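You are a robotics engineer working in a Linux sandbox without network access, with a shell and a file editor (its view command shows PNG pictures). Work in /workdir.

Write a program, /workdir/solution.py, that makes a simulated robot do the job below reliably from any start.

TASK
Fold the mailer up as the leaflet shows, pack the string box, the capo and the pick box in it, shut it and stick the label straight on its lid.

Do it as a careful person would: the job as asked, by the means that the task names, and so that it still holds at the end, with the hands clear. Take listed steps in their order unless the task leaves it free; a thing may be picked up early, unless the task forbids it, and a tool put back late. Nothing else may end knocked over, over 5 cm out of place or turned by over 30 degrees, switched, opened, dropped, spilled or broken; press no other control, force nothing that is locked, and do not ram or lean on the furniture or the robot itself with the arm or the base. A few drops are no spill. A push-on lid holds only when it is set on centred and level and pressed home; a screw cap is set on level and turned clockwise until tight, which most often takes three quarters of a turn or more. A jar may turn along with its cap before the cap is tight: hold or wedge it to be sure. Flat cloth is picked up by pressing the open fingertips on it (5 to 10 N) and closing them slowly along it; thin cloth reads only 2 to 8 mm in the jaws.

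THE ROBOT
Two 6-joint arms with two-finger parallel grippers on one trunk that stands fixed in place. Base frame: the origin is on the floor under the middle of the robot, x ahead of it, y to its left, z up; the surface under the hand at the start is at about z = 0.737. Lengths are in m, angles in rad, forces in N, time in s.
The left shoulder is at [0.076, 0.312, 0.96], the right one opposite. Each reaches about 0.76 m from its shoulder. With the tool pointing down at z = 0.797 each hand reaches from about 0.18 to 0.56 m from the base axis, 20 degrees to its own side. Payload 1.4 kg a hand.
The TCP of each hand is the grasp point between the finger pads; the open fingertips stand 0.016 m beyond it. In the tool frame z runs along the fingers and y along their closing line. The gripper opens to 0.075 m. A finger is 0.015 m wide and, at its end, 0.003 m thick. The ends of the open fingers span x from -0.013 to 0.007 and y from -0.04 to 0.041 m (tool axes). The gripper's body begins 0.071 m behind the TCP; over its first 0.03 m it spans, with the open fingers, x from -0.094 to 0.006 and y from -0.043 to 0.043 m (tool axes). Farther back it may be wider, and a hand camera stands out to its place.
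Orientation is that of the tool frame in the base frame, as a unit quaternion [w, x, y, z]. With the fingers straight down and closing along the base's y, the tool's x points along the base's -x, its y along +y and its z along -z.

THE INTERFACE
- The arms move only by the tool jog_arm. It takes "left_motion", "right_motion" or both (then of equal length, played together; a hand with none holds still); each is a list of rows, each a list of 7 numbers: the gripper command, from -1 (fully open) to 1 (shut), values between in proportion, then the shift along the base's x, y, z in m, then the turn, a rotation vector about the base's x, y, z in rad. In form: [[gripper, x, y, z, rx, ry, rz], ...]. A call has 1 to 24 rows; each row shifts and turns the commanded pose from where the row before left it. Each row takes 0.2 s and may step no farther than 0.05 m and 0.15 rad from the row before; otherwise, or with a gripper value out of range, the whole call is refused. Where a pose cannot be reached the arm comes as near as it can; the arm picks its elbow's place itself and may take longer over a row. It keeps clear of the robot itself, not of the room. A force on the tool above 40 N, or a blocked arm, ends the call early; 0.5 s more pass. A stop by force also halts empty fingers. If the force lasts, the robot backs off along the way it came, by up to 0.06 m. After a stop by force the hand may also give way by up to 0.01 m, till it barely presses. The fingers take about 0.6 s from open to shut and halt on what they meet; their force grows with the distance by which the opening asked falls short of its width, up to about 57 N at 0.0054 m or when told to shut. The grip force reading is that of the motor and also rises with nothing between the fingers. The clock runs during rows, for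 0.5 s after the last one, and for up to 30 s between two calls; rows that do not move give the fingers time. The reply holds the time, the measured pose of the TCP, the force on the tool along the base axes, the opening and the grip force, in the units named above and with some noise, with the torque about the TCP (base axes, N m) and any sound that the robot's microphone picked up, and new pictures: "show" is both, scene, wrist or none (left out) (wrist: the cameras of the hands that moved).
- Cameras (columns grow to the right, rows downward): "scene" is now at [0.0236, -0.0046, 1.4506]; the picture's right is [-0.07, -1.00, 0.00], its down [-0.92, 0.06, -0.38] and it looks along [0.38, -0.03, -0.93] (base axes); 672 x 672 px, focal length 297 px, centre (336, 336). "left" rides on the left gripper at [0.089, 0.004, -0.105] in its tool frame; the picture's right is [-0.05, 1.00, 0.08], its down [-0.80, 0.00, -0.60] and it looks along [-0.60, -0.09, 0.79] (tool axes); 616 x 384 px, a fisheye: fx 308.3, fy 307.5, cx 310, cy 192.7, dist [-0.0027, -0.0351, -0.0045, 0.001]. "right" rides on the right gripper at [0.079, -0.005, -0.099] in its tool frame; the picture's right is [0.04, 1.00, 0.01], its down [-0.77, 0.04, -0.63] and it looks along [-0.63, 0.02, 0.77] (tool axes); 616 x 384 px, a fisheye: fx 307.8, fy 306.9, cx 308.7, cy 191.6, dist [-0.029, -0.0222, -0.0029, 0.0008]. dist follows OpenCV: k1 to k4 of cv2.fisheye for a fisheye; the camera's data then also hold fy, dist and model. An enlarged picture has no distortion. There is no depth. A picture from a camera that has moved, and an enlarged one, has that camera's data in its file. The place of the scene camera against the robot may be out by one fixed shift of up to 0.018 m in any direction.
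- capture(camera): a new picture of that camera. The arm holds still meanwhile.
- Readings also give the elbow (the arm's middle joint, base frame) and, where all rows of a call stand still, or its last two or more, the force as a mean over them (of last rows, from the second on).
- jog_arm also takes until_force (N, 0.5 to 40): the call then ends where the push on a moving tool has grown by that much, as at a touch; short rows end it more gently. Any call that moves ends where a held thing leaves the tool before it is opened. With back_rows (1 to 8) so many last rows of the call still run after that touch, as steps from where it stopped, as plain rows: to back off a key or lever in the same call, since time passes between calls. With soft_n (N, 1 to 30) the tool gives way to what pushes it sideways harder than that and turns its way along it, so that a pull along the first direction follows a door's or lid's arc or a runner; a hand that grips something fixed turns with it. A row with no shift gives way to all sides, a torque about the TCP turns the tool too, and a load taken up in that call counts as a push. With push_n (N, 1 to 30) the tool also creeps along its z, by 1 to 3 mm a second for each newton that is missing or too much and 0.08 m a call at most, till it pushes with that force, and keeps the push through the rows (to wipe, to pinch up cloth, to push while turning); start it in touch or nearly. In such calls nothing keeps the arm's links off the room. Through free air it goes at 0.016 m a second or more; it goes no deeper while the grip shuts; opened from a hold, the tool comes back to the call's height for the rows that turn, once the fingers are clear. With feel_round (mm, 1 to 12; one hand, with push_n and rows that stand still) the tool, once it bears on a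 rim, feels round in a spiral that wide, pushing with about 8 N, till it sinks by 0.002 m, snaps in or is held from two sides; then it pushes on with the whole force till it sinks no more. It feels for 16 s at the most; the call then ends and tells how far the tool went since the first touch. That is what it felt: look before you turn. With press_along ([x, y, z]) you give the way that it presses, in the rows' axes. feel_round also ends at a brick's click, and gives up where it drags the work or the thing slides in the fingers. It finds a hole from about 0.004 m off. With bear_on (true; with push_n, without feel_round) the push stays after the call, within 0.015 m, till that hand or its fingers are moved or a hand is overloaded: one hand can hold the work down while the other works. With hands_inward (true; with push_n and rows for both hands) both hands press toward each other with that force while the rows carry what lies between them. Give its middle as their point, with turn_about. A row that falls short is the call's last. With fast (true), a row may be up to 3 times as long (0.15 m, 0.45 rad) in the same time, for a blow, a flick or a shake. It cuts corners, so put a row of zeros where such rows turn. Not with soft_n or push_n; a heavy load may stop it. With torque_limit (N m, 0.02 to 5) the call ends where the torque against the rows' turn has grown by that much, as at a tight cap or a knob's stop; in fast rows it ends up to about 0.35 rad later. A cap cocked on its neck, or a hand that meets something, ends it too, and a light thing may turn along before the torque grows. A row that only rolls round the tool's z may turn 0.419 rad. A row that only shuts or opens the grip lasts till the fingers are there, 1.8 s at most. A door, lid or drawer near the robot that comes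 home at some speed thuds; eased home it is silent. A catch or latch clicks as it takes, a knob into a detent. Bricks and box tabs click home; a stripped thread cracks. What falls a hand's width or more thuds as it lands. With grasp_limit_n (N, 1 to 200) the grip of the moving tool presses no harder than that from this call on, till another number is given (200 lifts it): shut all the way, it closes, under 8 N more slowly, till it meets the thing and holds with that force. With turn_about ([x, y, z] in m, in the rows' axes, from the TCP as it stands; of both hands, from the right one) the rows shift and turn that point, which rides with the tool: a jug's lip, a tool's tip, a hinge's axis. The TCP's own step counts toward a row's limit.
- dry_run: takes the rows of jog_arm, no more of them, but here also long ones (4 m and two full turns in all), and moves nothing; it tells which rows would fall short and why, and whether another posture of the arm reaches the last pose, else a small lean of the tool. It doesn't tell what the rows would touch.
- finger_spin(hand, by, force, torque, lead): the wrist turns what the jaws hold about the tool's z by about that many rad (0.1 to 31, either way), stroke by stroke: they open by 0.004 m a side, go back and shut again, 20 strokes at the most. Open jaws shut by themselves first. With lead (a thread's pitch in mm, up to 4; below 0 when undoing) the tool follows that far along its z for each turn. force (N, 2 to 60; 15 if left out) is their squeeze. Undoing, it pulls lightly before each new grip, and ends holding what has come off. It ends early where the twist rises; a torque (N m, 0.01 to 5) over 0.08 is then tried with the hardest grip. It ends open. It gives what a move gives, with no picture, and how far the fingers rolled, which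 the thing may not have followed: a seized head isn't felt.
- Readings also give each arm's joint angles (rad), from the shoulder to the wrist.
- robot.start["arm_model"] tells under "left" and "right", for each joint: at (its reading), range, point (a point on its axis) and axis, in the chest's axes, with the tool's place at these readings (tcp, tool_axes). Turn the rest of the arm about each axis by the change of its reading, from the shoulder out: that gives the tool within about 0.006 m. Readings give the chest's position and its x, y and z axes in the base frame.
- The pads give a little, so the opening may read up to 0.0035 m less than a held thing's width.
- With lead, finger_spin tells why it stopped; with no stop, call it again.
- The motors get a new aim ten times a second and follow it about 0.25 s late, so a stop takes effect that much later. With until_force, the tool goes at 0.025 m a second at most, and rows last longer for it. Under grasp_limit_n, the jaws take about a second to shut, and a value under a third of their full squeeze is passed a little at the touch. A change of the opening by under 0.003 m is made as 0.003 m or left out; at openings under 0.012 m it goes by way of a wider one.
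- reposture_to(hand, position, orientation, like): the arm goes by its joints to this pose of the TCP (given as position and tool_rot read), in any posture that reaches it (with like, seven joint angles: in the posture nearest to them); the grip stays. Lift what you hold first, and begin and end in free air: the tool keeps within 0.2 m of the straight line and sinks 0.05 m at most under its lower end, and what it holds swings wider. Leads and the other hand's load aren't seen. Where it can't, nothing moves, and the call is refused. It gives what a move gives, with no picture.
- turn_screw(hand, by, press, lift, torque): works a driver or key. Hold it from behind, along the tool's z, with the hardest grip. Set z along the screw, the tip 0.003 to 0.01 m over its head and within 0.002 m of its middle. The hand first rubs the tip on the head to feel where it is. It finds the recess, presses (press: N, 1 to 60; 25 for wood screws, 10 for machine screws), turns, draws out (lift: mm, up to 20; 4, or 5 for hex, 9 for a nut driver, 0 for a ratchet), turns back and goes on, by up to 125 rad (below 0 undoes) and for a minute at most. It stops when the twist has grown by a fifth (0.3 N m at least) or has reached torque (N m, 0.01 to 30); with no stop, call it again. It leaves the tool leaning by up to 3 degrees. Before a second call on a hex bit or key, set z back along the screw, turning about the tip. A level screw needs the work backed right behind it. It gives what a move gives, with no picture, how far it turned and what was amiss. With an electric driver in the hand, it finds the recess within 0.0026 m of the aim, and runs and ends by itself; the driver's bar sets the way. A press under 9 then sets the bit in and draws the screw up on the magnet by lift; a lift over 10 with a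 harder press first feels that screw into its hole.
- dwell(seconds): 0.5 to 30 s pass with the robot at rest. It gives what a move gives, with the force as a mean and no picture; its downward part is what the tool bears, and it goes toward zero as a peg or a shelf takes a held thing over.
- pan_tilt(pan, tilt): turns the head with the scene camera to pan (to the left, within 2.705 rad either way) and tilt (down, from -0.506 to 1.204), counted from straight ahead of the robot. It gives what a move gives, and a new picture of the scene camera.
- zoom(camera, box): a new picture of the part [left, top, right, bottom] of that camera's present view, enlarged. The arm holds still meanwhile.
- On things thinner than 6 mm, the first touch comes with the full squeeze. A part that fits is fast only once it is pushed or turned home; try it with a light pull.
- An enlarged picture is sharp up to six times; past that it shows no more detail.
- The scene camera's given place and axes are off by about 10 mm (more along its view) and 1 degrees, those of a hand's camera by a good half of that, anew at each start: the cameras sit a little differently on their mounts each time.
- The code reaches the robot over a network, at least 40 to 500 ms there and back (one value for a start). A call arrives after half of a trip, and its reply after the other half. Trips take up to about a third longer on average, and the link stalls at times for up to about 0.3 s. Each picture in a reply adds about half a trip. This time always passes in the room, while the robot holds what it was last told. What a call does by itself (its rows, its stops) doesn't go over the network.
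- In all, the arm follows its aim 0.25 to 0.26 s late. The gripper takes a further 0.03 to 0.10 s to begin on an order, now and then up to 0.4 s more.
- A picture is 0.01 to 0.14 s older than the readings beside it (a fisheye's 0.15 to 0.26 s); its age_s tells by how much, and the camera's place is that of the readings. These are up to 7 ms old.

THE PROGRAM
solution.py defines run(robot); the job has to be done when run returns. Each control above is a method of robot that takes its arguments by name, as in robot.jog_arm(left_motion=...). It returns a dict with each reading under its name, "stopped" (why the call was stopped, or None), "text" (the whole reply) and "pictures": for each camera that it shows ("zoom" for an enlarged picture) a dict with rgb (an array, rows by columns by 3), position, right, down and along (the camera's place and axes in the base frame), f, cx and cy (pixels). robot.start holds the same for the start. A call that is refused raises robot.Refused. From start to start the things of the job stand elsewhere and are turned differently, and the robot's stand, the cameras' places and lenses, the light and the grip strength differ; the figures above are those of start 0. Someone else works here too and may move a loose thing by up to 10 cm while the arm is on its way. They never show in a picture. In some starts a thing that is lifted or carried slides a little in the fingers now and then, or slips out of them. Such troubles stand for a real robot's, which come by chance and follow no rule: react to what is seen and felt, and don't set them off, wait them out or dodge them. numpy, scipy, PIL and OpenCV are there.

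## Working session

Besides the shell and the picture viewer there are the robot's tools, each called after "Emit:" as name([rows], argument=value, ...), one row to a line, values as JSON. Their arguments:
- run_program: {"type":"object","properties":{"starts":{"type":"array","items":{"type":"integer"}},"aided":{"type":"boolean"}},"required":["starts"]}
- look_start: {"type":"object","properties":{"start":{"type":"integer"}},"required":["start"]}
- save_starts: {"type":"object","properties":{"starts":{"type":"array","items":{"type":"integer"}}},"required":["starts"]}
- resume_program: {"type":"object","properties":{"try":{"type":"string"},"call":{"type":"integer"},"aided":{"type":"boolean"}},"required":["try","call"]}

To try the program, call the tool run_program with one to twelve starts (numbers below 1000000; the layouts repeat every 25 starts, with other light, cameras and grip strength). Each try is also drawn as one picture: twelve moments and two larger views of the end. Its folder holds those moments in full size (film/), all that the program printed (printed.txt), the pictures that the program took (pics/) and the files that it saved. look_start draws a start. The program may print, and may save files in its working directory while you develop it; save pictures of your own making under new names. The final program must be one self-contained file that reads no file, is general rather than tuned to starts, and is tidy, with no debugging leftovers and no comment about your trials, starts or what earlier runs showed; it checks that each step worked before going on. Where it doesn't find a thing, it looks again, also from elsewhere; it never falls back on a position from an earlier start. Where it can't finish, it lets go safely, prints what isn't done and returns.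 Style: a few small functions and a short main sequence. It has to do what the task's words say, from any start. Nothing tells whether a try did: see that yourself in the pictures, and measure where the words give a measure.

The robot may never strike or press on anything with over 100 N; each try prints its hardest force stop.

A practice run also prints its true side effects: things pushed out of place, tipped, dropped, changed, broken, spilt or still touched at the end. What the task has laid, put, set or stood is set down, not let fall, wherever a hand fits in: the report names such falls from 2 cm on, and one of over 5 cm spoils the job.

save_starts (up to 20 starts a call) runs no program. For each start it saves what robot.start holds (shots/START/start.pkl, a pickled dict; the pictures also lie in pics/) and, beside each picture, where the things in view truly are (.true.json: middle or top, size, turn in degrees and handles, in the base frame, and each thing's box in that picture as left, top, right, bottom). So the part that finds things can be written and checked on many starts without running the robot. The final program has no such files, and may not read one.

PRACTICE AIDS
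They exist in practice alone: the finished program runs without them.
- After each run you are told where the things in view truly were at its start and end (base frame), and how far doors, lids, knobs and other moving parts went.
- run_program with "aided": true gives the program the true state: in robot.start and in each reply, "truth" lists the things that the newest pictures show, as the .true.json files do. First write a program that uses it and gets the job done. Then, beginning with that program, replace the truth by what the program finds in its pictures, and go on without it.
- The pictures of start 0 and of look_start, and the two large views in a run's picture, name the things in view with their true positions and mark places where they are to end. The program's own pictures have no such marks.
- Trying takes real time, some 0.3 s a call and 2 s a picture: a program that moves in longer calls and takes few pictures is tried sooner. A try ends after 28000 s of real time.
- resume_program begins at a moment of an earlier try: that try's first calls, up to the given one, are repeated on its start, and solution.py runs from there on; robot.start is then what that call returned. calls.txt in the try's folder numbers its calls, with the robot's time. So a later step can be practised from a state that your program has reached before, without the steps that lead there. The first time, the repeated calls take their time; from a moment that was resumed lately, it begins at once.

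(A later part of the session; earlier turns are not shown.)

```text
truly, at the end (base frame, m): mailer middle [0.393, -0.197, 0.746], turned -73.0 degrees; string box middle [0.425, 0.146, 0.759], turned -107.0 degrees; mailer inside top [0.397, -0.196, 0.748], turned -73.0 degrees; capo middle [0.508, 0.126, 0.76], turned -103.0 degrees; pick box middle [0.589, 0.133, 0.76], turned -28.0 degrees; label middle [0.329, -0.477, 0.82], turned -108.0 degrees; white player clock key middle [0.182, 0.6, 0.79], slid to -0.0 (shut 0.0, open 0.003); clock reset key middle [0.234, 0.614, 0.788], slid to -0.0 (shut 0.0, open 0.003); black player clock key middle [0.287, 0.629, 0.79], slid to -0.0 (shut 0.0, open 0.003); label feeder middle [0.365, -0.489, 0.782], turned -108.0 degrees; chess clock middle [0.234, 0.614, 0.757], turned -165.0 degrees; mailer right front ear middle [0.345, -0.339, 0.746], turned to -0.0 degrees (shut 90.0, open 0.0); mailer right inner wall middle [0.447, -0.376, 0.746], turned to 0.0 degrees (shut 90.0, open 0.0); mailer right wall top middle [0.439, -0.347, 0.746], turned to 0.0 degrees (shut 90.0, open 0.0); mailer front wall middle [0.308, -0.223, 0.746], turned to 0.0 degrees (shut 90.0, open 0.0); mailer right outer wall middle [0.43, -0.317, 0.746], turned to 0.0 degrees (shut 90.0, open 0.0)
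truly, parts that move: mailer right front ear turns from 90 (shut) to 0 (open) degrees: -0 at the start, -0 to -0 on the way, -0 at the end; mailer right outer wall turns from 90 (shut) to 0 (open) degrees: 0 at the start, 0 to 0 on the way, 0 at the end; mailer front wall turns from 90 (shut) to 0 (open) degrees: 0 at the start, 0 to 0 on the way, 0 at the end; mailer right wall top turns from 90 (shut) to 0 (open) degrees: 0 at the start, 0 to 0 on the way, 0 at the end; mailer right inner wall turns from 90 (shut) to 0 (open) degrees: 0 at the start, 0 to 0 on the way, 0 at the end; mailer right back ear turns from 90 (shut) to 0 (open) degrees: 0 at the start, 0 to 0 on the way, 0 at the end; clock reset key slides from 0 (shut) to 3 (open) mm: -0 at the start, -0 to -0 on the way, -0 at the end; black player clock key slides from 0 (shut) to 3 (open) mm: -0 at the start, -0 to -0 on the way, -0 at the end

start 5: the program ran to its end; ended at 5 s after 4 calls; force stops 0; side effects: none; picture: runs/006_start5/film.png
truly, at the start (base frame, m): mailer middle [0.456, 0.017, 0.733], turned 159.0 degrees; string box middle [0.433, 0.306, 0.747], turned -88.0 degrees; mailer inside top [0.455, 0.013, 0.734], turned 159.0 degrees; capo middle [0.512, 0.313, 0.748], turned -85.0 degrees; pick box middle [0.586, 0.32, 0.747], turned -82.0 degrees; label middle [0.576, -0.315, 0.806], turned -87.0 degrees; black player clock key middle [0.184, 0.649, 0.776], slid to -0.0 (shut 0.0, open 0.003); clock reset key middle [0.131, 0.642, 0.773], slid to -0.0 (shut 0.0, open 0.003); mailer right lid wing middle [0.293, -0.112, 0.733], turned to 0.0 degrees (shut 90.0, open 0.0); mailer right back ear middle [0.311, -0.022, 0.733], turned to 0.0 degrees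 (shut 90.0, open 0.0); chess clock middle [0.131, 0.642, 0.743], turned -172.0 degrees; mailer lid middle [0.394, -0.148, 0.733], turned to -0.0 degrees (shut 90.0, open 0.0); mailer back wall middle [0.425, -0.067, 0.733], turned to -0.0 degrees (shut 90.0, open 0.0); white player clock key middle [0.078, 0.634, 0.776], slid to -0.0 (shut 0.0, open 0.003); mailer tuck flap middle [0.364, -0.226, 0.733], turned to -0.0 degrees (shut 90.0, open 0.0); mailer right outer wall middle [0.339, 0.062, 0.733], turned to -0.0 degrees (shut 90.0, open 0.0)
truly, at the end (base frame, m): mailer middle [0.456, 0.017, 0.733], turned 159.0 degrees; string box middle [0.433, 0.306, 0.747], turned -88.0 degrees; mailer inside top [0.455, 0.013, 0.734], turned 159.0 degrees; capo middle [0.512, 0.313, 0.748], turned -85.0 degrees; pick box middle [0.586, 0.32, 0.747], turned -82.0 degrees; label middle [0.576, -0.315, 0.806], turned -87.0 degrees; black player clock key middle [0.184, 0.649, 0.776], slid to -0.0 (shut 0.0, open 0.003); clock reset key middle [0.131, 0.642, 0.773], slid to -0.0 (shut 0.0, open 0.003); empty can middle [0.233, -0.731, 0.948], turned -175.0 degrees; white player clock key middle [0.078, 0.634, 0.776], slid to -0.0 (shut 0.0, open 0.003); chess clock middle [0.131, 0.642, 0.743], turned -172.0 degrees; empty can middle [0.148, -0.738, 0.948], turned -175.0 degrees; mailer tuck flap middle [0.364, -0.226, 0.733], turned to -0.0 degrees (shut 90.0, open 0.0); mailer right lid wing middle [0.293, -0.112, 0.733], turned to 0.0 degrees (shut 90.0, open 0.0); mailer lid middle [0.394, -0.148, 0.733], turned to -0.0 degrees (shut 90.0, open 0.0); spares tray middle [0.512, 0.313, 0.737], turned -85.0 degrees
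truly, parts that move: black player clock key slides from 0 (shut) to 3 (open) mm: -0 at the start, -0 to -0 on the way, -0 at the end; clock reset key slides from 0 (shut) to 3 (open) mm: -0 at the start, -0 to -0 on the way, -0 at the end; mailer right lid wing turns from 90 (shut) to 0 (open) degrees: 0 at the start, 0 to 0 on the way, 0 at the end; mailer right back ear turns from 90 (shut) to 0 (open) degrees: 0 at the start, 0 to 0 on the way, 0 at the end; mailer lid turns from 90 (shut) to 0 (open) degrees: -0 at the start, -0 to -0 on the way, -0 at the end; mailer back wall turns from 90 (shut) to 0 (open) degrees: -0 at the start, -0 to -0 on the way, -0 at the end; white player clock key slides from 0 (shut) to 3 (open) mm: -0 at the start, -0 to -0 on the way, -0 at the end; mailer tuck flap turns from 90 (shut) to 0 (open) degrees: -0 at the start, -0 to -0 on the way, -0 at the end

start 6: the program ran to its end; ended at 6 s after 4 calls; force stops 0; side effects: none; picture: runs/006_start6/film.png
truly, at the start (base frame, m): mailer middle [0.473, -0.112, 0.744], turned -131.0 degrees; string box middle [0.538, 0.256, 0.757], turned -104.0 degrees; mailer inside top [0.476, -0.115, 0.746], turned -131.0 degrees; capo middle [0.616, 0.242, 0.759], turned -100.0 degrees; pick box middle [0.702, 0.229, 0.758], turned 150.0 degrees; label middle [0.473, -0.443, 0.818], turned -97.0 degrees; mailer right front ear middle [0.327, -0.146, 0.744], turned to -0.0 degrees (shut 90.0, open 0.0); mailer right wall top middle [0.37, -0.23, 0.744], turned to 0.0 degrees (shut 90.0, open 0.0); mailer right outer wall middle [0.39, -0.207, 0.744], turned to 0.0 degrees (shut 90.0, open 0.0); mailer right inner wall middle [0.35, -0.253, 0.744], turned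 to 0.0 degrees (shut 90.0, open 0.0); white player clock key middle [0.32, 0.688, 0.79], slid to -0.0 (shut 0.0, open 0.003); clock reset key middle [0.373, 0.671, 0.787], slid to -0.0 (shut 0.0, open 0.003); mailer front wall middle [0.407, -0.054, 0.744], turned to 0.0 degrees (shut 90.0, open 0.0); black player clock key middle [0.426, 0.654, 0.79], slid to -0.0 (shut 0.0, open 0.003); chess clock middle [0.373, 0.671, 0.756], turned 162.0 degrees; mailer right back ear middle [0.459, -0.262, 0.744], turned to 0.0 degrees (shut 90.0, open 0.0)
truly, at the end (base frame, m): mailer middle [0.473, -0.112, 0.744], turned -131.0 degrees; string box middle [0.538, 0.256, 0.757], turned -104.0 degrees; mailer inside top [0.476, -0.115, 0.746], turned -131.0 degrees; capo middle [0.616, 0.242, 0.759], turned -100.0 degrees; pick box middle [0.702, 0.229, 0.758], turned 150.0 degrees; label middle [0.473, -0.443, 0.818], turned -97.0 degrees; white player clock key middle [0.32, 0.688, 0.79], slid to -0.0 (shut 0.0, open 0.003); empty can middle [0.051, -0.696, 0.962], turned 170.0 degrees; clock reset key middle [0.373, 0.671, 0.787], slid to -0.0 (shut 0.0, open 0.003); black player clock key middle [0.426, 0.654, 0.79], slid to -0.0 (shut 0.0, open 0.003); chess clock middle [0.373, 0.671, 0.756], turned 162.0 degrees; mailer right inner wall middle [0.35, -0.253, 0.744], turned to 0.0 degrees (shut 90.0, open 0.0); mailer right wall top middle [0.37, -0.23, 0.744], turned to 0.0 degrees (shut 90.0, open 0.0); label feeder middle [0.511, -0.447, 0.78], turned -97.0 degrees; mailer right outer wall middle [0.39, -0.207, 0.744], turned to 0.0 degrees (shut 90.0, open 0.0); mailer right back ear middle [0.459, -0.262, 0.744], turned to 0.0 degrees (shut 90.0, open 0.0)
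truly, parts that move: mailer right front ear turns from 90 (shut) to 0 (open) degrees: -0 at the start, -0 to -0 on the way, -0 at the end; mailer right wall top turns from 90 (shut) to 0 (open) degrees: 0 at the start, 0 to 0 on the way, 0 at the end; mailer right outer wall turns from 90 (shut) to 0 (open) degrees: 0 at the start, 0 to 0 on the way, 0 at the end; mailer right inner wall turns from 90 (shut) to 0 (open) degrees: 0 at the start, 0 to 0 on the way, 0 at the end; white player clock key slides from 0 (shut) to 3 (open) mm: -0 at the start, -0 to -0 on the way, -0 at the end; clock reset key slides from 0 (shut) to 3 (open) mm: -0 at the start, -0 to -0 on the way, -0 at the end; mailer front wall turns from 90 (shut) to 0 (open) degrees: 0 at the start, 0 to 0 on the way, 0 at the end; black player clock key slides from 0 (shut) to 3 (open) mm: -0 at the start, -0 to -0 on the way, -0 at the end

start 7: the program ran to its end; ended at 5 s after 4 calls; force stops 0; side effects: none; picture: runs/006_start7/film.png
truly, at the start (base frame, m): mailer middle [0.344, 0.01, 0.736], turned -88.0 degrees; string box middle [0.407, 0.363, 0.751], turned -87.0 degrees; mailer inside top [0.348, 0.011, 0.738], turned -88.0 degrees; capo middle [0.49, 0.372, 0.751], turned -84.0 degrees; pick box middle [0.57, 0.35, 0.749], turned -112.0 degrees; label middle [0.482, -0.247, 0.81], turned -91.0 degrees; mailer front wall middle [0.255, 0.008, 0.736], turned to 0.0 degrees (shut 90.0, open 0.0); mailer right front ear middle [0.26, -0.114, 0.736], turned to -0.0 degrees (shut 90.0, open 0.0); mailer right outer wall middle [0.348, -0.115, 0.736], turned to 0.0 degrees (shut 90.0, open 0.0); mailer right wall top middle [0.349, -0.146, 0.736], turned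 to 0.0 degrees (shut 90.0, open 0.0); mailer left front ear middle [0.253, 0.13, 0.736], turned to -0.0 degrees (shut 90.0, open 0.0); mailer back wall middle [0.433, 0.013, 0.736], turned to -0.0 degrees (shut 90.0, open 0.0); mailer right inner wall middle [0.35, -0.177, 0.736], turned to 0.0 degrees (shut 90.0, open 0.0); mailer left outer wall middle [0.34, 0.136, 0.736], turned to 0.0 degrees (shut 90.0, open 0.0); mailer right back ear middle [0.436, -0.109, 0.736], turned to 0.0 degrees (shut 90.0, open 0.0); black player clock key middle [0.213, 0.826, 0.782], slid to -0.0 (shut 0.0, open 0.003)
truly, at the end (base frame, m): mailer middle [0.344, 0.01, 0.736], turned -88.0 degrees; string box middle [0.407, 0.363, 0.751], turned -87.0 degrees; mailer inside top [0.348, 0.011, 0.738], turned -88.0 degrees; capo middle [0.49, 0.372, 0.751], turned -84.0 degrees; pick box middle [0.57, 0.35, 0.749], turned -112.0 degrees; label middle [0.482, -0.247, 0.81], turned -91.0 degrees; empty can middle [0.114, -0.614, 0.955], turned -179.0 degrees; empty can middle [0.029, -0.616, 0.955], turned -179.0 degrees; clock reset key middle [0.158, 0.817, 0.779], slid to -0.0 (shut 0.0, open 0.003); black player clock key middle [0.213, 0.826, 0.782], slid to -0.0 (shut 0.0, open 0.003); white player clock key middle [0.103, 0.808, 0.782], slid to -0.0 (shut 0.0, open 0.003); spares tray middle [0.49, 0.372, 0.741], turned -84.0 degrees; mailer right inner wall middle [0.35, -0.177, 0.736], turned to 0.0 degrees (shut 90.0, open 0.0); chess clock middle [0.158, 0.817, 0.748], turned -171.0 degrees; mailer left inner wall middle [0.338, 0.198, 0.736], turned to 0.0 degrees (shut 90.0, open 0.0); mailer right wall top middle [0.349, -0.146, 0.736], turned to 0.0 degrees (shut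 90.0, open 0.0)
truly, parts that move: mailer front wall turns from 90 (shut) to 0 (open) degrees: 0 at the start, 0 to 0 on the way, 0 at the end; mailer right front ear turns from 90 (shut) to 0 (open) degrees: -0 at the start, -0 to -0 on the way, -0 at the end; mailer right outer wall turns from 90 (shut) to 0 (open) degrees: 0 at the start, 0 to 0 on the way, 0 at the end; mailer right wall top turns from 90 (shut) to 0 (open) degrees: 0 at the start, 0 to 0 on the way, 0 at the end; mailer left front ear turns from 90 (shut) to 0 (open) degrees: -0 at the start, -0 to -0 on the way, -0 at the end; mailer back wall turns from 90 (shut) to 0 (open) degrees: -0 at the start, -0 to -0 on the way, -0 at the end; mailer right inner wall turns from 90 (shut) to 0 (open) degrees: 0 at the start, 0 to 0 on the way, 0 at the end; mailer left outer wall turns from 90 (shut) to 0 (open) degrees: 0 at the start, 0 to 0 on the way, 0 at the end

start 8: the program ran to its end; ended at 7 s after 4 calls; force stops 0; side effects: none; picture: runs/006_start8/film.png
truly, at the start (base frame, m): mailer middle [0.353, -0.006, 0.744], turned -115.0 degrees; string box middle [0.327, 0.289, 0.757], turned -85.0 degrees; mailer inside top [0.356, -0.008, 0.745], turned -115.0 degrees; capo middle [0.411, 0.302, 0.759], turned -81.0 degrees; pick box middle [0.491, 0.314, 0.757], turned 102.0 degrees; label middle [0.492, -0.297, 0.817], turned -86.0 degrees; mailer right outer wall middle [0.299, -0.12, 0.744], turned to 0.0 degrees (shut 90.0, open 0.0); spares tray middle [0.411, 0.302, 0.748], turned -81.0 degrees; mailer right wall top middle [0.286, -0.148, 0.744], turned to 0.0 degrees (shut 90.0, open 0.0); mailer right back ear middle [0.38, -0.154, 0.744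], turned to 0.0 degrees (shut 90.0, open 0.0); mailer right front ear middle [0.221, -0.079, 0.744], turned to -0.0 degrees (shut 90.0, open 0.0); mailer right inner wall middle [0.273, -0.175, 0.744], turned to 0.0 degrees (shut 90.0, open 0.0); mailer back wall middle [0.433, -0.044, 0.744], turned to -0.0 degrees (shut 90.0, open 0.0); mailer left front ear middle [0.326, 0.142, 0.744], turned to -0.0 degrees (shut 90.0, open 0.0); mailer left inner wall middle [0.433, 0.163, 0.744], turned to 0.0 degrees (shut 90.0, open 0.0); mailer front wall middle [0.272, 0.032, 0.744], turned to 0.0 degrees (shut 90.0, open 0.0)
truly, at the end (base frame, m): mailer middle [0.353, -0.006, 0.744], turned -115.0 degrees; string box middle [0.327, 0.289, 0.757], turned -85.0 degrees; mailer inside top [0.356, -0.008, 0.745], turned -115.0 degrees; capo middle [0.411, 0.302, 0.759], turned -81.0 degrees; pick box middle [0.491, 0.314, 0.757], turned 102.0 degrees; label middle [0.492, -0.297, 0.817], turned -86.0 degrees; empty can middle [0.16, -0.717, 0.96], turned -173.0 degrees; chess clock middle [0.09, 0.727, 0.755], turned 172.0 degrees; spares tray middle [0.411, 0.302, 0.748], turned -81.0 degrees; white player clock key middle [0.035, 0.734, 0.789], slid to -0.0 (shut 0.0, open 0.003); mailer right inner wall middle [0.273, -0.175, 0.744], turned to 0.0 degrees (shut 90.0, open 0.0); mailer right wall top middle [0.286, -0.148, 0.744], turned to 0.0 degrees (shut 90.0, open 0.0); label feeder middle [0.53, -0.294, 0.78], turned -86.0 degrees; mailer right back ear middle [0.38, -0.154, 0.744], turned to 0.0 degrees (shut 90.0, open 0.0); mailer right outer wall middle [0.299, -0.12, 0.744], turned to 0.0 degrees (shut 90.0, open 0.0); mailer left front ear middle [0.326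, 0.142, 0.744], turned to -0.0 degrees (shut 90.0, open 0.0)
truly, parts that move: mailer right outer wall turns from 90 (shut) to 0 (open) degrees: 0 at the start, 0 to 0 on the way, 0 at the end; mailer right wall top turns from 90 (shut) to 0 (open) degrees: 0 at the start, 0 to 0 on the way, 0 at the end; mailer right back ear turns from 90 (shut) to 0 (open) degrees: 0 at the start, 0 to 0 on the way, 0 at the end; mailer right front ear turns from 90 (shut) to 0 (open) degrees: -0 at the start, -0 to -0 on the way, -0 at the end; mailer right inner wall turns from 90 (shut) to 0 (open) degrees: 0 at the start, 0 to 0 on the way, 0 at the end; mailer back wall turns from 90 (shut) to 0 (open) degrees: -0 at the start, -0 to -0 on the way, -0 at the end; mailer left front ear turns from 90 (shut) to 0 (open) degrees: -0 at the start, -0 to -0 on the way, -0 at the end; mailer left inner wall turns from 90 (shut) to 0 (open) degrees: 0 at the start, 0 to 0 on the way, 0 at the end

start 9: the program ran to its end; ended at 6 s after 4 calls; force stops 0; side effects: none; picture: runs/006_start9/film.png
truly, at the start (base frame, m): mailer middle [0.474, 0.046, 0.737], turned -94.0 degrees; string box middle [0.505, 0.445, 0.75], turned -99.0 degrees; mailer inside top [0.478, 0.046, 0.738], turned -94.0 degrees; capo middle [0.584, 0.437, 0.751], turned -96.0 degrees; pick box middle [0.653, 0.41, 0.75], turned 91.0 degrees; label middle [0.565, -0.272, 0.81], turned -91.0 degrees; empty can middle [0.176, -0.604, 0.957], turned 179.0 degrees; mailer right inner wall middle [0.461, -0.141, 0.737], turned to 0.0 degrees (shut 90.0, open 0.0); label feeder middle [0.603, -0.273, 0.773], turned -91.0 degrees; clock reset key middle [0.298, 0.823, 0.781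], slid to -0.0 (shut 0.0, open 0.003); white player clock key middle [0.243, 0.839, 0.783], slid to -0.0 (shut 0.0, open 0.003); black player clock key middle [0.352, 0.806, 0.783], slid to -0.0 (shut 0.0, open 0.003); mailer right wall top middle [0.463, -0.11, 0.737], turned to 0.0 degrees (shut 90.0, open 0.0); mailer right front ear middle [0.378, -0.07, 0.737], turned to -0.0 degrees (shut 90.0, open 0.0); chess clock middle [0.298, 0.823, 0.749], turned 163.0 degrees; mailer right outer wall middle [0.465, -0.08, 0.737], turned to 0.0 degrees (shut 90.0, open 0.0)
truly, at the end (base frame, m): mailer middle [0.474, 0.046, 0.737], turned -94.0 degrees; string box middle [0.505, 0.445, 0.75], turned -99.0 degrees; mailer inside top [0.478, 0.046, 0.738], turned -94.0 degrees; capo middle [0.584, 0.437, 0.751], turned -96.0 degrees; pick box middle [0.653, 0.41, 0.75], turned 91.0 degrees; label middle [0.565, -0.272, 0.81], turned -91.0 degrees; empty can middle [0.176, -0.604, 0.957], turned 179.0 degrees; empty can middle [0.091, -0.602, 0.957], turned 179.0 degrees; clock reset key middle [0.298, 0.823, 0.781], slid to -0.0 (shut 0.0, open 0.003); black player clock key middle [0.352, 0.806, 0.783], slid to -0.0 (shut 0.0, open 0.003); white player clock key middle [0.243, 0.839, 0.783], slid to -0.0 (shut 0.0, open 0.003); chess clock middle [0.298, 0.823, 0.749], turned 163.0 degrees
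truly, parts that move: mailer right inner wall turns from 90 (shut) to 0 (open) degrees: 0 at the start, 0 to 0 on the way, 0 at the end; clock reset key slides from 0 (shut) to 3 (open) mm: -0 at the start, -0 to -0 on the way, -0 at the end; white player clock key slides from 0 (shut) to 3 (open) mm: -0 at the start, -0 to -0 on the way, -0 at the end; black player clock key slides from 0 (shut) to 3 (open) mm: -0 at the start, -0 to -0 on the way, -0 at the end; mailer right wall top turns from 90 (shut) to 0 (open) degrees: 0 at the start, 0 to 0 on the way, 0 at the end; mailer right front ear turns from 90 (shut) to 0 (open) degrees: -0 at the start, -0 to -0 on the way, -0 at the end; mailer right outer wall turns from 90 (shut) to 0 (open) degrees: 0 at the start, 0 to 0 on the way, 0 at the end

start 10: the program ran to its end; ended at 6 s after 4 calls; force stops 0; side effects: none; picture: runs/006_start10/film.png
truly, at the start (base frame, m): mailer middle [0.411, -0.073, 0.749], turned -59.0 degrees; string box middle [0.472, 0.297, 0.762], turned -101.0 degrees; mailer inside top [0.414, -0.071, 0.75], turned -59.0 degrees; capo middle [0.55, 0.286, 0.763], turned -98.0 degrees; pick box middle [0.623, 0.269, 0.763], turned 81.0 degrees; label middle [0.434, -0.404, 0.822], turned -96.0 degrees; mailer front wall middle [0.335, -0.119, 0.749], turned to 0.0 degrees (shut 90.0, open 0.0); mailer left front ear middle [0.273, -0.014, 0.749], turned to -0.0 degrees (shut 90.0, open 0.0); mailer left outer wall middle [0.346, 0.034, 0.749], turned to 0.0 degrees (shut 90.0, open 0.0); mailer right front ear middle [0.399, -0.223, 0.749], turned to -0.0 degrees (shut 90.0, open 0.0); mailer left wall top middle [0.33, 0.061, 0.749], turned to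 0.0 degrees (shut 90.0, open 0.0); mailer right outer wall middle [0.476, -0.181, 0.749], turned to 0.0 degrees (shut 90.0, open 0.0); mailer left inner wall middle [0.314, 0.087, 0.749], turned to 0.0 degrees (shut 90.0, open 0.0); mailer back wall middle [0.487, -0.027, 0.749], turned to -0.0 degrees (shut 90.0, open 0.0); black player clock key middle [0.281, 0.679, 0.795], slid to -0.0 (shut 0.0, open 0.003); mailer right wall top middle [0.492, -0.208, 0.749], turned to 0.0 degrees (shut 90.0, open 0.0)
truly, at the end (base frame, m): mailer middle [0.411, -0.073, 0.749], turned -59.0 degrees; string box middle [0.472, 0.297, 0.762], turned -101.0 degrees; mailer inside top [0.414, -0.071, 0.75], turned -59.0 degrees; capo middle [0.55, 0.286, 0.763], turned -98.0 degrees; pick box middle [0.623, 0.269, 0.763], turned 81.0 degrees; label middle [0.434, -0.404, 0.822], turned -96.0 degrees; black player clock key middle [0.281, 0.679, 0.795], slid to -0.0 (shut 0.0, open 0.003); empty can middle [0.028, -0.668, 0.967], turned 172.0 degrees; clock reset key middle [0.227, 0.694, 0.792], slid to -0.0 (shut 0.0, open 0.003); white player clock key middle [0.172, 0.709, 0.795], slid to -0.0 (shut 0.0, open 0.003); chess clock middle [0.227, 0.694, 0.761], turned 165.0 degrees; label feeder middle [0.472, -0.408, 0.785], turned -96.0 degrees; mailer right front ear middle [0.399, -0.223, 0.749], turned to -0.0 degrees (shut 90.0, open 0.0); sandwich press switch middle [0.492, -0.783, 0.935], turned to -7.0 degrees (shut -7.0, open 7.0); mailer front wall middle [0.335, -0.119, 0.749], turned to 0.0 degrees (shut 90.0, open 0.0); mailer right inner wall middle [0.508, -0.234, 0.749], turned to 0.0 degrees (shut 90.0, open 0.0)
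truly, parts that move: mailer front wall turns from 90 (shut) to 0 (open) degrees: 0 at the start, 0 to 0 on the way, 0 at the end; mailer left front ear turns from 90 (shut) to 0 (open) degrees: -0 at the start, -0 to -0 on the way, -0 at the end; mailer left outer wall turns from 90 (shut) to 0 (open) degrees: 0 at the start, 0 to 0 on the way, 0 at the end; mailer right front ear turns from 90 (shut) to 0 (open) degrees: -0 at the start, -0 to -0 on the way, -0 at the end; mailer left wall top turns from 90 (shut) to 0 (open) degrees: 0 at the start, 0 to 0 on the way, 0 at the end; mailer right outer wall turns from 90 (shut) to 0 (open) degrees: 0 at the start, 0 to 0 on the way, 0 at the end; mailer left inner wall turns from 90 (shut) to 0 (open) degrees: 0 at the start, 0 to 0 on the way, 0 at the end; mailer back wall turns from 90 (shut) to 0 (open) degrees: -0 at the start, -0 to -0 on the way, -0 at the end

start 11: the program ran to its end; ended at 5 s after 4 calls; force stops 0; side effects: none; picture: runs/006_start11/film.png
truly, at the start (base frame, m): mailer middle [0.376, -0.082, 0.739], turned -84.0 degrees; string box middle [0.448, 0.267, 0.752], turned -105.0 degrees; mailer inside top [0.38, -0.082, 0.74], turned -84.0 degrees; capo middle [0.529, 0.25, 0.753], turned -102.0 degrees; pick box middle [0.616, 0.244, 0.752], turned 71.0 degrees; label middle [0.391, -0.411, 0.812], turned -102.0 degrees; mailer right outer wall middle [0.389, -0.207, 0.739], turned to 0.0 degrees (shut 90.0, open 0.0); mailer right front ear middle [0.301, -0.212, 0.739], turned to -0.0 degrees (shut 90.0, open 0.0); mailer right wall top middle [0.392, -0.238, 0.739], turned to 0.0 degrees (shut 90.0, open 0.0); mailer front wall middle [0.288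, -0.091, 0.739], turned to 0.0 degrees (shut 90.0, open 0.0); mailer right inner wall middle [0.395, -0.268, 0.739], turned to 0.0 degrees (shut 90.0, open 0.0); mailer right back ear middle [0.476, -0.195, 0.739], turned to 0.0 degrees (shut 90.0, open 0.0); black player clock key middle [0.286, 0.661, 0.779], slid to -0.0 (shut 0.0, open 0.003); mailer back wall middle [0.465, -0.073, 0.739], turned to -0.0 degrees (shut 90.0, open 0.0); clock reset key middle [0.259, 0.704, 0.776], slid to -0.0 (shut 0.0, open 0.003); mailer right lid wing middle [0.564, -0.171, 0.739], turned to 0.0 degrees (shut 90.0, open 0.0)
truly, at the end (base frame, m): mailer middle [0.376, -0.082, 0.739], turned -84.0 degrees; string box middle [0.448, 0.267, 0.752], turned -105.0 degrees; mailer inside top [0.38, -0.082, 0.74], turned -84.0 degrees; capo middle [0.529, 0.25, 0.753], turned -102.0 degrees; pick box middle [0.616, 0.244, 0.752], turned 71.0 degrees; label middle [0.391, -0.411, 0.812], turned -102.0 degrees; black player clock key middle [0.286, 0.661, 0.779], slid to -0.0 (shut 0.0, open 0.003); clock reset key middle [0.259, 0.704, 0.776], slid to -0.0 (shut 0.0, open 0.003); label feeder middle [0.428, -0.419, 0.775], turned -102.0 degrees; chess clock middle [0.259, 0.704, 0.748], turned 121.0 degrees; white player clock key middle [0.233, 0.748, 0.779], slid to -0.0 (shut 0.0, open 0.003); mailer right front ear middle [0.301, -0.212, 0.739], turned to -0.0 degrees (shut 90.0, open 0.0); mailer right inner wall middle [0.395, -0.268, 0.739], turned to 0.0 degrees (shut 90.0, open 0.0); mailer right wall top middle [0.392, -0.238, 0.739], turned to 0.0 degrees (shut 90.0, open 0.0); mailer right outer wall middle [0.389, -0.207, 0.739], turned to 0.0 degrees (shut 90.0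, open 0.0); sandwich press switch middle [0.393, -0.823, 0.925], turned to -7.0 degrees (shut -7.0, open 7.0)
truly, parts that move: mailer right outer wall turns from 90 (shut) to 0 (open) degrees: 0 at the start, 0 to 0 on the way, 0 at the end; mailer right front ear turns from 90 (shut) to 0 (open) degrees: -0 at the start, -0 to -0 on the way, -0 at the end; mailer right wall top turns from 90 (shut) to 0 (open) degrees: 0 at the start, 0 to 0 on the way, 0 at the end; mailer front wall turns from 90 (shut) to 0 (open) degrees: 0 at the start, 0 to 0 on the way, 0 at the end; mailer right inner wall turns from 90 (shut) to 0 (open) degrees: 0 at the start, 0 to 0 on the way, 0 at the end; mailer right back ear turns from 90 (shut) to 0 (open) degrees: 0 at the start, 0 to 0 on the way, 0 at the end; black player clock key slides from 0 (shut) to 3 (open) mm: -0 at the start, -0 to -0 on the way, -0 at the end; mailer back wall turns from 90 (shut) to 0 (open) degrees: -0 at the start, -0 to -0 on the way, -0 at the end

start 12: the program ran to its end; ended at 5 s after 4 calls; force stops 0; side effects: none; picture: runs/006_start12/film.png
truly, at the start (base frame, m): mailer middle [0.392, 0.035, 0.734], turned -69.0 degrees; string box middle [0.298, 0.412, 0.747], turned -89.0 degrees; mailer inside top [0.396, 0.037, 0.735], turned -69.0 degrees; capo middle [0.39, 0.419, 0.748], turned -86.0 degrees; pick box middle [0.475, 0.437, 0.747], turned 68.0 degrees; label middle [0.481, -0.266, 0.807], turned -85.0 degrees; mailer left inner wall middle [0.327, 0.21, 0.734], turned to 0.0 degrees (shut 90.0, open 0.0); spares tray middle [0.39, 0.419, 0.737], turned -86.0 degrees; label feeder middle [0.518, -0.262, 0.77], turned -85.0 degrees;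 mailer left wall top middle [0.337, 0.182, 0.734], turned to 0.0 degrees (shut 90.0, open 0.0); mailer left outer wall middle [0.348, 0.153, 0.734], turned to 0.0 degrees (shut 90.0, open 0.0); mailer left front ear middle [0.267, 0.119, 0.734], turned to -0.0 degrees (shut 90.0, open 0.0); mailer left back ear middle [0.432, 0.18, 0.734], turned to 0.0 degrees (shut 90.0, open 0.0); sandwich press switch middle [0.621, -0.66, 0.92], turned to -7.0 degrees (shut -7.0, open 7.0); mailer left lid wing middle [0.521, 0.198, 0.734], turned to 0.0 degrees (shut 90.0, open 0.0); mailer right inner wall middle [0.458, -0.14, 0.734], turned to 0.0 degrees (shut 90.0, open 0.0)
truly, at the end (base frame, m): mailer middle [0.392, 0.035, 0.734], turned -69.0 degrees; string box middle [0.298, 0.412, 0.747], turned -89.0 degrees; mailer inside top [0.396, 0.037, 0.735], turned -69.0 degrees; capo middle [0.39, 0.419, 0.748], turned -86.0 degrees; pick box middle [0.475, 0.437, 0.747], turned 68.0 degrees; label middle [0.481, -0.266, 0.807], turned -85.0 degrees; empty can middle [0.144, -0.669, 0.949], turned -173.0 degrees; empty can middle [0.059, -0.679, 0.949], turned -173.0 degrees; spares tray middle [0.39, 0.419, 0.737], turned -86.0 degrees; mailer left inner wall middle [0.327, 0.21, 0.734], turned to 0.0 degrees (shut 90.0, open 0.0); label feeder middle [0.518, -0.262, 0.77], turned -85.0 degrees; mailer left wall top middle [0.337, 0.182, 0.734], turned to 0.0 degrees (shut 90.0, open 0.0); mailer right front ear middle [0.353, -0.11, 0.734], turned to -0.0 degrees (shut 90.0, open 0.0)
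truly, parts that move: mailer left inner wall turns from 90 (shut) to 0 (open) degrees: 0 at the start, 0 to 0 on the way, 0 at the end; mailer left wall top turns from 90 (shut) to 0 (open) degrees: 0 at the start, 0 to 0 on the way, 0 at the end; mailer left outer wall turns from 90 (shut) to 0 (open) degrees: 0 at the start, 0 to 0 on the way, 0 at the end; mailer left front ear turns from 90 (shut) to 0 (open) degrees: -0 at the start, -0 to -0 on the way, -0 at the end; mailer left back ear turns from 90 (shut) to 0 (open) degrees: 0 at the start, 0 to 0 on the way, 0 at the end; sandwich press switch turns from -7 (shut) to 7 (open) degrees: -7 at the start, -7 to -7 on the way, -7 at the end; mailer left lid wing turns from 90 (shut) to 0 (open) degrees: 0 at the start, 0 to 0 on the way, 0 at the end; mailer right inner wall turns from 90 (shut) to 0 (open) degrees: 0 at the start, 0 to 0 on the way, 0 at the end
```

```bash
cd /workdir; python3 - <<'E'
from PIL import Image
M=Image.new('RGB',(4*460,3*340))
for k in range(12):
    im=Image.open(f'runs/006_start{k+1}/pics/002_scene.png').crop((106,150,566,490))
    M.paste(im,((k%4)*460,(k//4)*340))
M.save('/tmp/a.png')
M=Image.new('RGB',(3*500,4*300))
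for k in range(12):
    im=Image.open(f'runs/006_start{k+1}/pics/004_zoom.png').crop((86,100,586,500)).resize((375,300))
    M.paste(im,((k%4)*375,(k//4)*300))
M.crop((0,0,1500,900)).save('/tmp/b.png')
E
```

```text
(no output)
```

View /tmp/a.png

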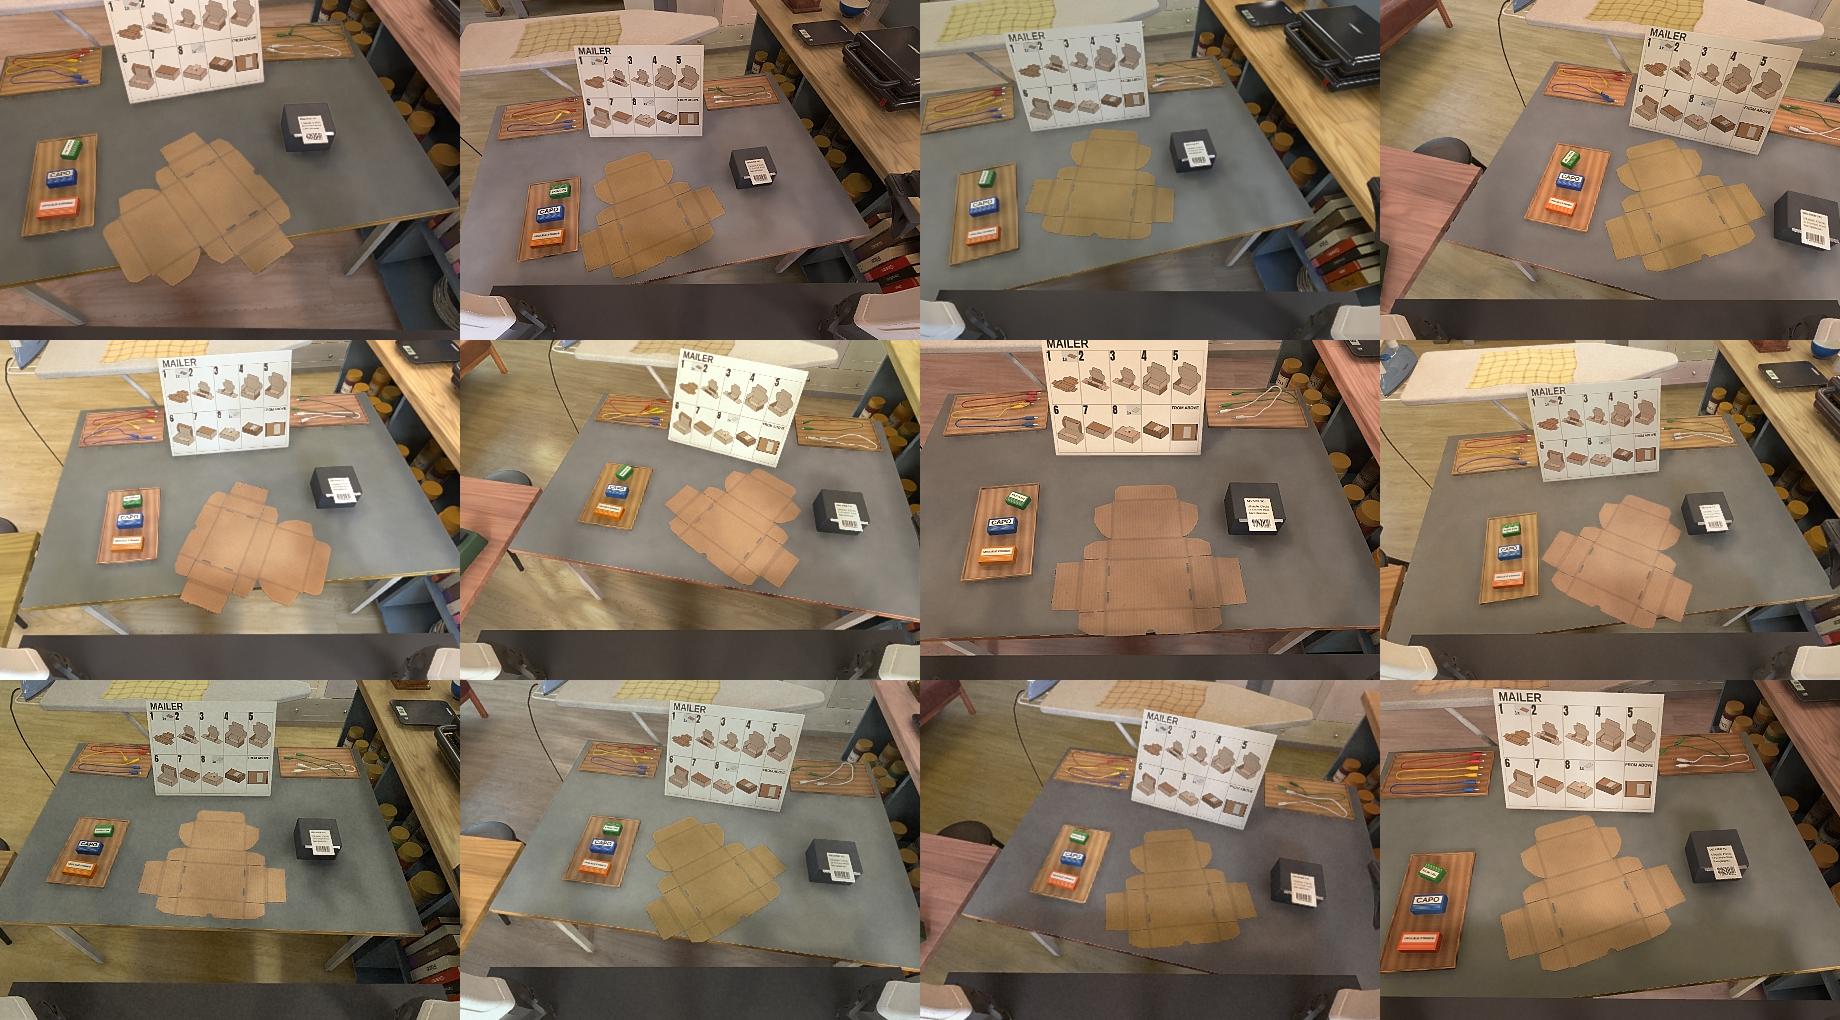

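View /tmp/b.png

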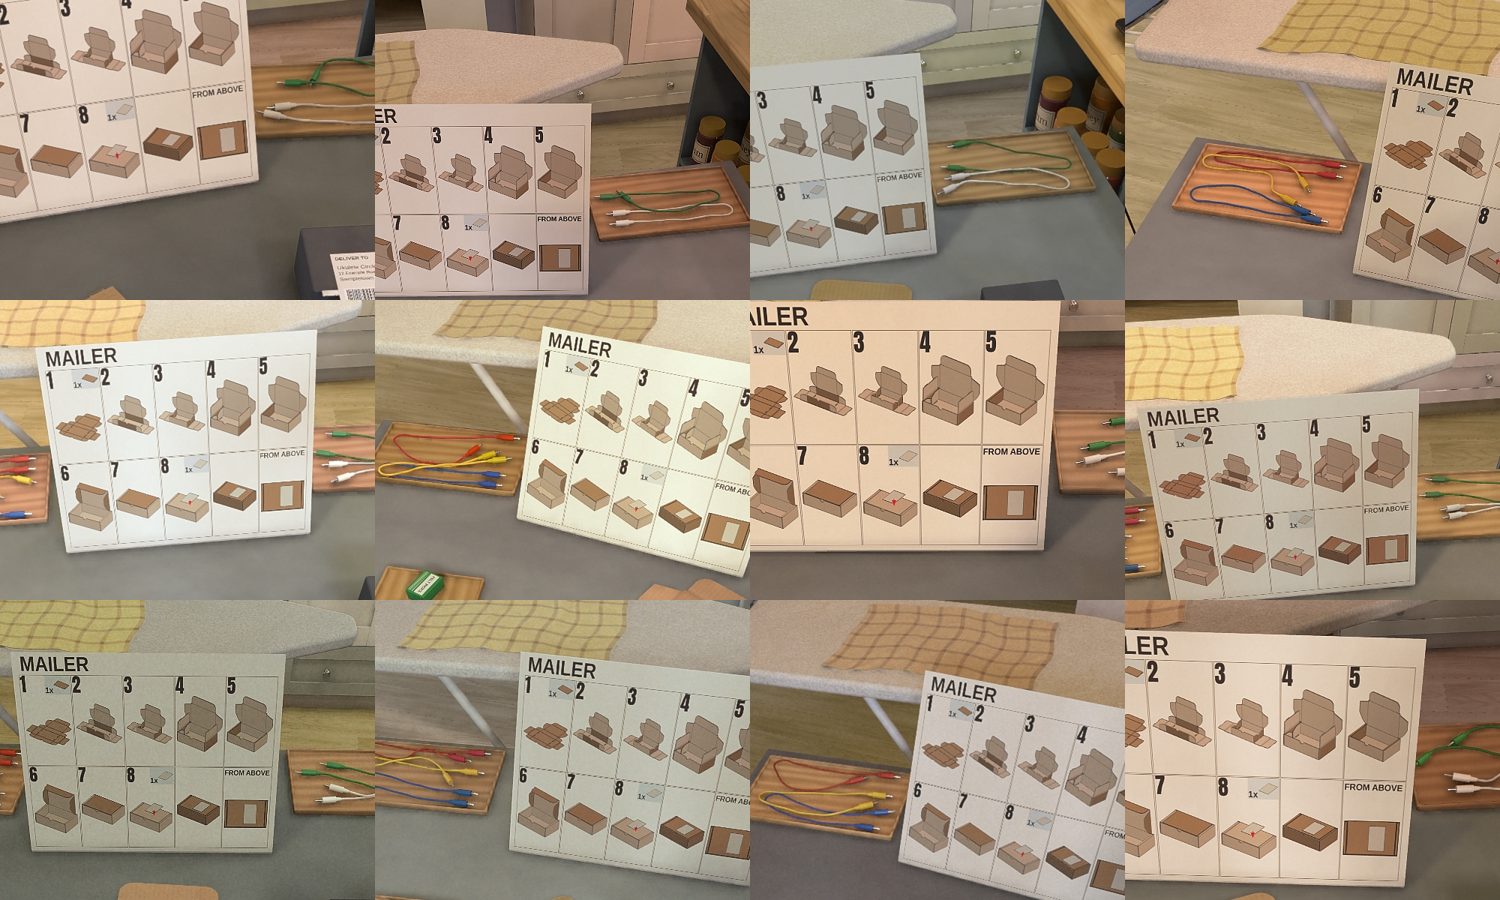

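```bash
cd /workdir; mkdir -p dev; python3 -c "import mujoco" ; pip list 2>/dev/null | head -20; python3 - <<'E'
import pickle,json,numpy as np
# hinge geometry in the mailer frame, averaged over starts
from collections import defaultdict
acc=defaultdict(list)
for s in range(25):
    T={}
    for c in ['scene','left','right']:
        for t in json.load(open(f'shots/{s}/pics/000_{c}.true.json'))['things']:
            T[t['name']]=t
    m=T['mailer']; a=np.radians(m['yaw']); R=np.array([[np.cos(a),np.sin(a),0],[-np.sin(a),np.cos(a),0],[0,0,1]])
    for n,t in T.items():
        if n.startswith('mailer ') :
            for k in ['centre','pivot','top']:
                if k in t: acc[n,k].append(R@(np.array(t[k])-m['centre']))
            if 'handles' in t: acc[n,'handle'].append(R@(np.array(t['handles'][0])-m['centre']))
    if 'label feeder' in T: print(T['label feeder'])
    if 'spares tray' in T and s<9: print(T['spares tray'])
for k in sorted(acc): print(k,len(acc[k]),np.round(np.mean(acc[k],0)*1000,1))
E
```

```text
{'name': 'label feeder', 'centre': [0.541, -0.214, 0.784], 'size': [0.12, 0.118, 0.075], 'yaw': -81.0, 'tilt': 0, 'foot_top_z': [0.746, 0.821], 'box': [311, 212, 415, 304]}
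{'name': 'spares tray', 'centre': [0.39, 0.413, 0.752], 'size': [0.162, 0.26, 0.011], 'yaw': -79.0, 'tilt': 0, 'foot_top_z': [0.746, 0.757], 'box': [562, 137, 619, 243]}
{'name': 'spares tray', 'centre': [0.409, 0.468, 0.749], 'size': [0.172, 0.297, 0.01], 'yaw': -74.0, 'tilt': 0, 'foot_top_z': [0.743, 0.754], 'box': [512, 106, 607, 278]}
{'name': 'label feeder', 'centre': [0.365, -0.489, 0.782], 'size': [0.12, 0.118, 0.075], 'yaw': -108.0, 'tilt': 0, 'foot_top_z': [0.745, 0.82], 'box': [61, -8, 209, 158]}
{'name': 'spares tray', 'centre': [0.411, 0.302, 0.748], 'size': [0.158, 0.282, 0.011], 'yaw': -81.0, 'tilt': 0, 'foot_top_z': [0.742, 0.753], 'box': [483, 51, 613, 237]}
{'name': 'label feeder', 'centre': [0.603, -0.273, 0.773], 'size': [0.12, 0.118, 0.075], 'yaw': -91.0, 'tilt': 0, 'foot_top_z': [0.735, 0.81], 'box': [331, 264, 408, 346]}
{'name': 'label feeder', 'centre': [0.518, -0.262, 0.77], 'size': [0.12, 0.118, 0.075], 'yaw': -85.0, 'tilt': 0, 'foot_top_z': [0.732, 0.807], 'box': [361, 136, 475, 237]}
{'name': 'label feeder', 'centre': [0.588, -0.281, 0.785], 'size': [0.12, 0.118, 0.075], 'yaw': -83.0, 'tilt': 0, 'foot_top_z': [0.747, 0.822], 'box': [354, 210, 399, 288]}
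{'name': 'label feeder', 'centre': [0.48, -0.361, 0.777], 'size': [0.12, 0.118, 0.075], 'yaw': -101.0, 'tilt': 0, 'foot_top_z': [0.739, 0.814], 'box': [289, 134, 393, 246]}
{'name': 'label feeder', 'centre': [0.553, -0.164, 0.787], 'size': [0.12, 0.118, 0.075], 'yaw': -78.0, 'tilt': 0, 'foot_top_z': [0.75, 0.825], 'box': [394, 187, 492, 277]}
{'name': 'label feeder', 'centre': [0.518, -0.27, 0.775], 'size': [0.12, 0.118, 0.075], 'yaw': -100.0, 'tilt': 0, 'foot_top_z': [0.737, 0.812], 'box': [306, 180, 420, 274]}
('mailer back wall', 'centre') 15 [-0.4 89.2  0. ]
('mailer back wall', 'pivot') 15 [-0.1 61.4  0. ]
('mailer front wall', 'centre') 18 [ -0.  -88.7   0. ]
('mailer front wall', 'pivot') 18 [ -0.  -61.4   0. ]
('mailer inside', 'top') 25 [-0.1  4.   1.4]
('mailer left back ear', 'centre') 7 [-122.1   87.9    0. ]
('mailer left back ear', 'handle') 7 [-144.5   83.9    0. ]
('mailer left back ear', 'pivot') 7 [-94.8  89.7   0. ]
('mailer left front ear', 'centre') 14 [-122.2  -87.5    0. ]
('mailer left front ear', 'handle') 14 [-144.4  -83.7    0. ]
('mailer left front ear', 'pivot') 14 [-95.  -89.7   0. ]
('mailer left inner wall', 'centre') 14 [-1.873e+02  1.000e-01  0.000e+00]
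('mailer left inner wall', 'handle') 14 [-2.062e+02 -1.000e-01  0.000e+00]
('mailer left inner wall', 'pivot') 14 [-160.1   -0.     0. ]
('mailer left lid wing', 'centre') 7 [-107.3  178.     0. ]
('mailer left lid wing', 'handle') 7 [-125.   191.8    0. ]
('mailer left lid wing', 'pivot') 7 [-87.1 174.7   0. ]
('mailer left outer wall', 'centre') 12 [-1.26e+02  1.00e-01  0.00e+00]
('mailer left outer wall', 'pivot') 12 [-98.4   0.1   0. ]
('mailer left wall top', 'centre') 12 [-156.9    0.     0. ]
('mailer left wall top', 'pivot') 12 [-153.4   -0.     0. ]
('mailer lid', 'centre') 3 [ -0.4 176.5   0. ]
('mailer lid', 'pivot') 3 [ -0.5 116.5   0. ]
('mailer right back ear', 'centre') 12 [121.8  87.9   0. ]
('mailer right back ear', 'handle') 12 [144.2  84.    0. ]
('mailer right back ear', 'pivot') 12 [94.6 89.8  0. ]
('mailer right front ear', 'centre') 20 [122.  -87.6   0. ]
('mailer right front ear', 'handle') 20 [144.5 -83.7   0. ]
('mailer right front ear', 'pivot') 20 [ 94.9 -89.7   0. ]
('mailer right inner wall', 'centre') 18 [ 1.871e+02 -1.000e-01  0.000e+00]
('mailer right inner wall', 'handle') 18 [206.4  -0.    0. ]
('mailer right inner wall', 'pivot') 18 [ 1.601e+02 -1.000e-01  0.000e+00]
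('mailer right lid wing', 'centre') 6 [107.  178.5   0. ]
('mailer right lid wing', 'handle') 6 [124.6 191.9   0. ]
('mailer right lid wing', 'pivot') 6 [ 86.7 174.9   0. ]
('mailer right outer wall', 'centre') 16 [125.8   0.    0. ]
('mailer right outer wall', 'pivot') 16 [98.4 -0.1  0. ]
('mailer right wall top', 'centre') 16 [156.8   0.2   0. ]
('mailer right wall top', 'pivot') 16 [153.4   0.2   0. ]
('mailer tuck flap', 'centre') 3 [ -0.7 260.    0. ]
('mailer tuck flap', 'handle') 3 [ -0.9 276.2   0. ]
('mailer tuck flap', 'pivot') 3 [ -0.6 236.1   0. ]
```

```bash
cd /workdir; cat > dev/rect.py <<'E'
import pickle,numpy as np,cv2
def proj(p,X):
    d=X-np.array(p['position']); z=d@np.array(p['along'])
    return np.stack([p['cx']+p['f']*(d@np.array(p['right']))/z,p['cy']+p['f']*(d@np.array(p['down']))/z],-1)
o=pickle.load(open('runs/006_start7/obs.pkl','rb'))
p=o[1]['pictures']['zoom']
m=[t for t in o[0]['truth']['things'] if t['name']=='mailer'][0] if isinstance(o[0]['truth'],dict) else [t for t in o[0]['truth'] if t['name']=='mailer'][0]
print(m, p['f'])
a=np.radians(m['yaw']); U=np.array([np.cos(a),np.sin(a),0]);V=np.array([-np.sin(a),np.cos(a),0])
S=3
u,v=np.meshgrid(np.arange(-240*S,240*S)/S/1000,np.arange(310*S,-140*S,-1)/S/1000)
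X=np.array(m['centre'])+[0,0,.0015]+u[...,None]*U+v[...,None]*V
q=proj(p,X).astype(np.float32)
im=cv2.remap(p['rgb'],q[...,0]-.5,q[...,1]-.5,cv2.INTER_CUBIC)
cv2.imwrite('/tmp/a.png',im[...,::-1])
E
python3 dev/rect.py
```

```text
{'name': 'mailer', 'centre': [0.344, 0.01, 0.736], 'size': [0.196, 0.123, 0.003], 'yaw': -88.0, 'tilt': 0, 'foot_top_z': [0.735, 0.738]} 751.0
```

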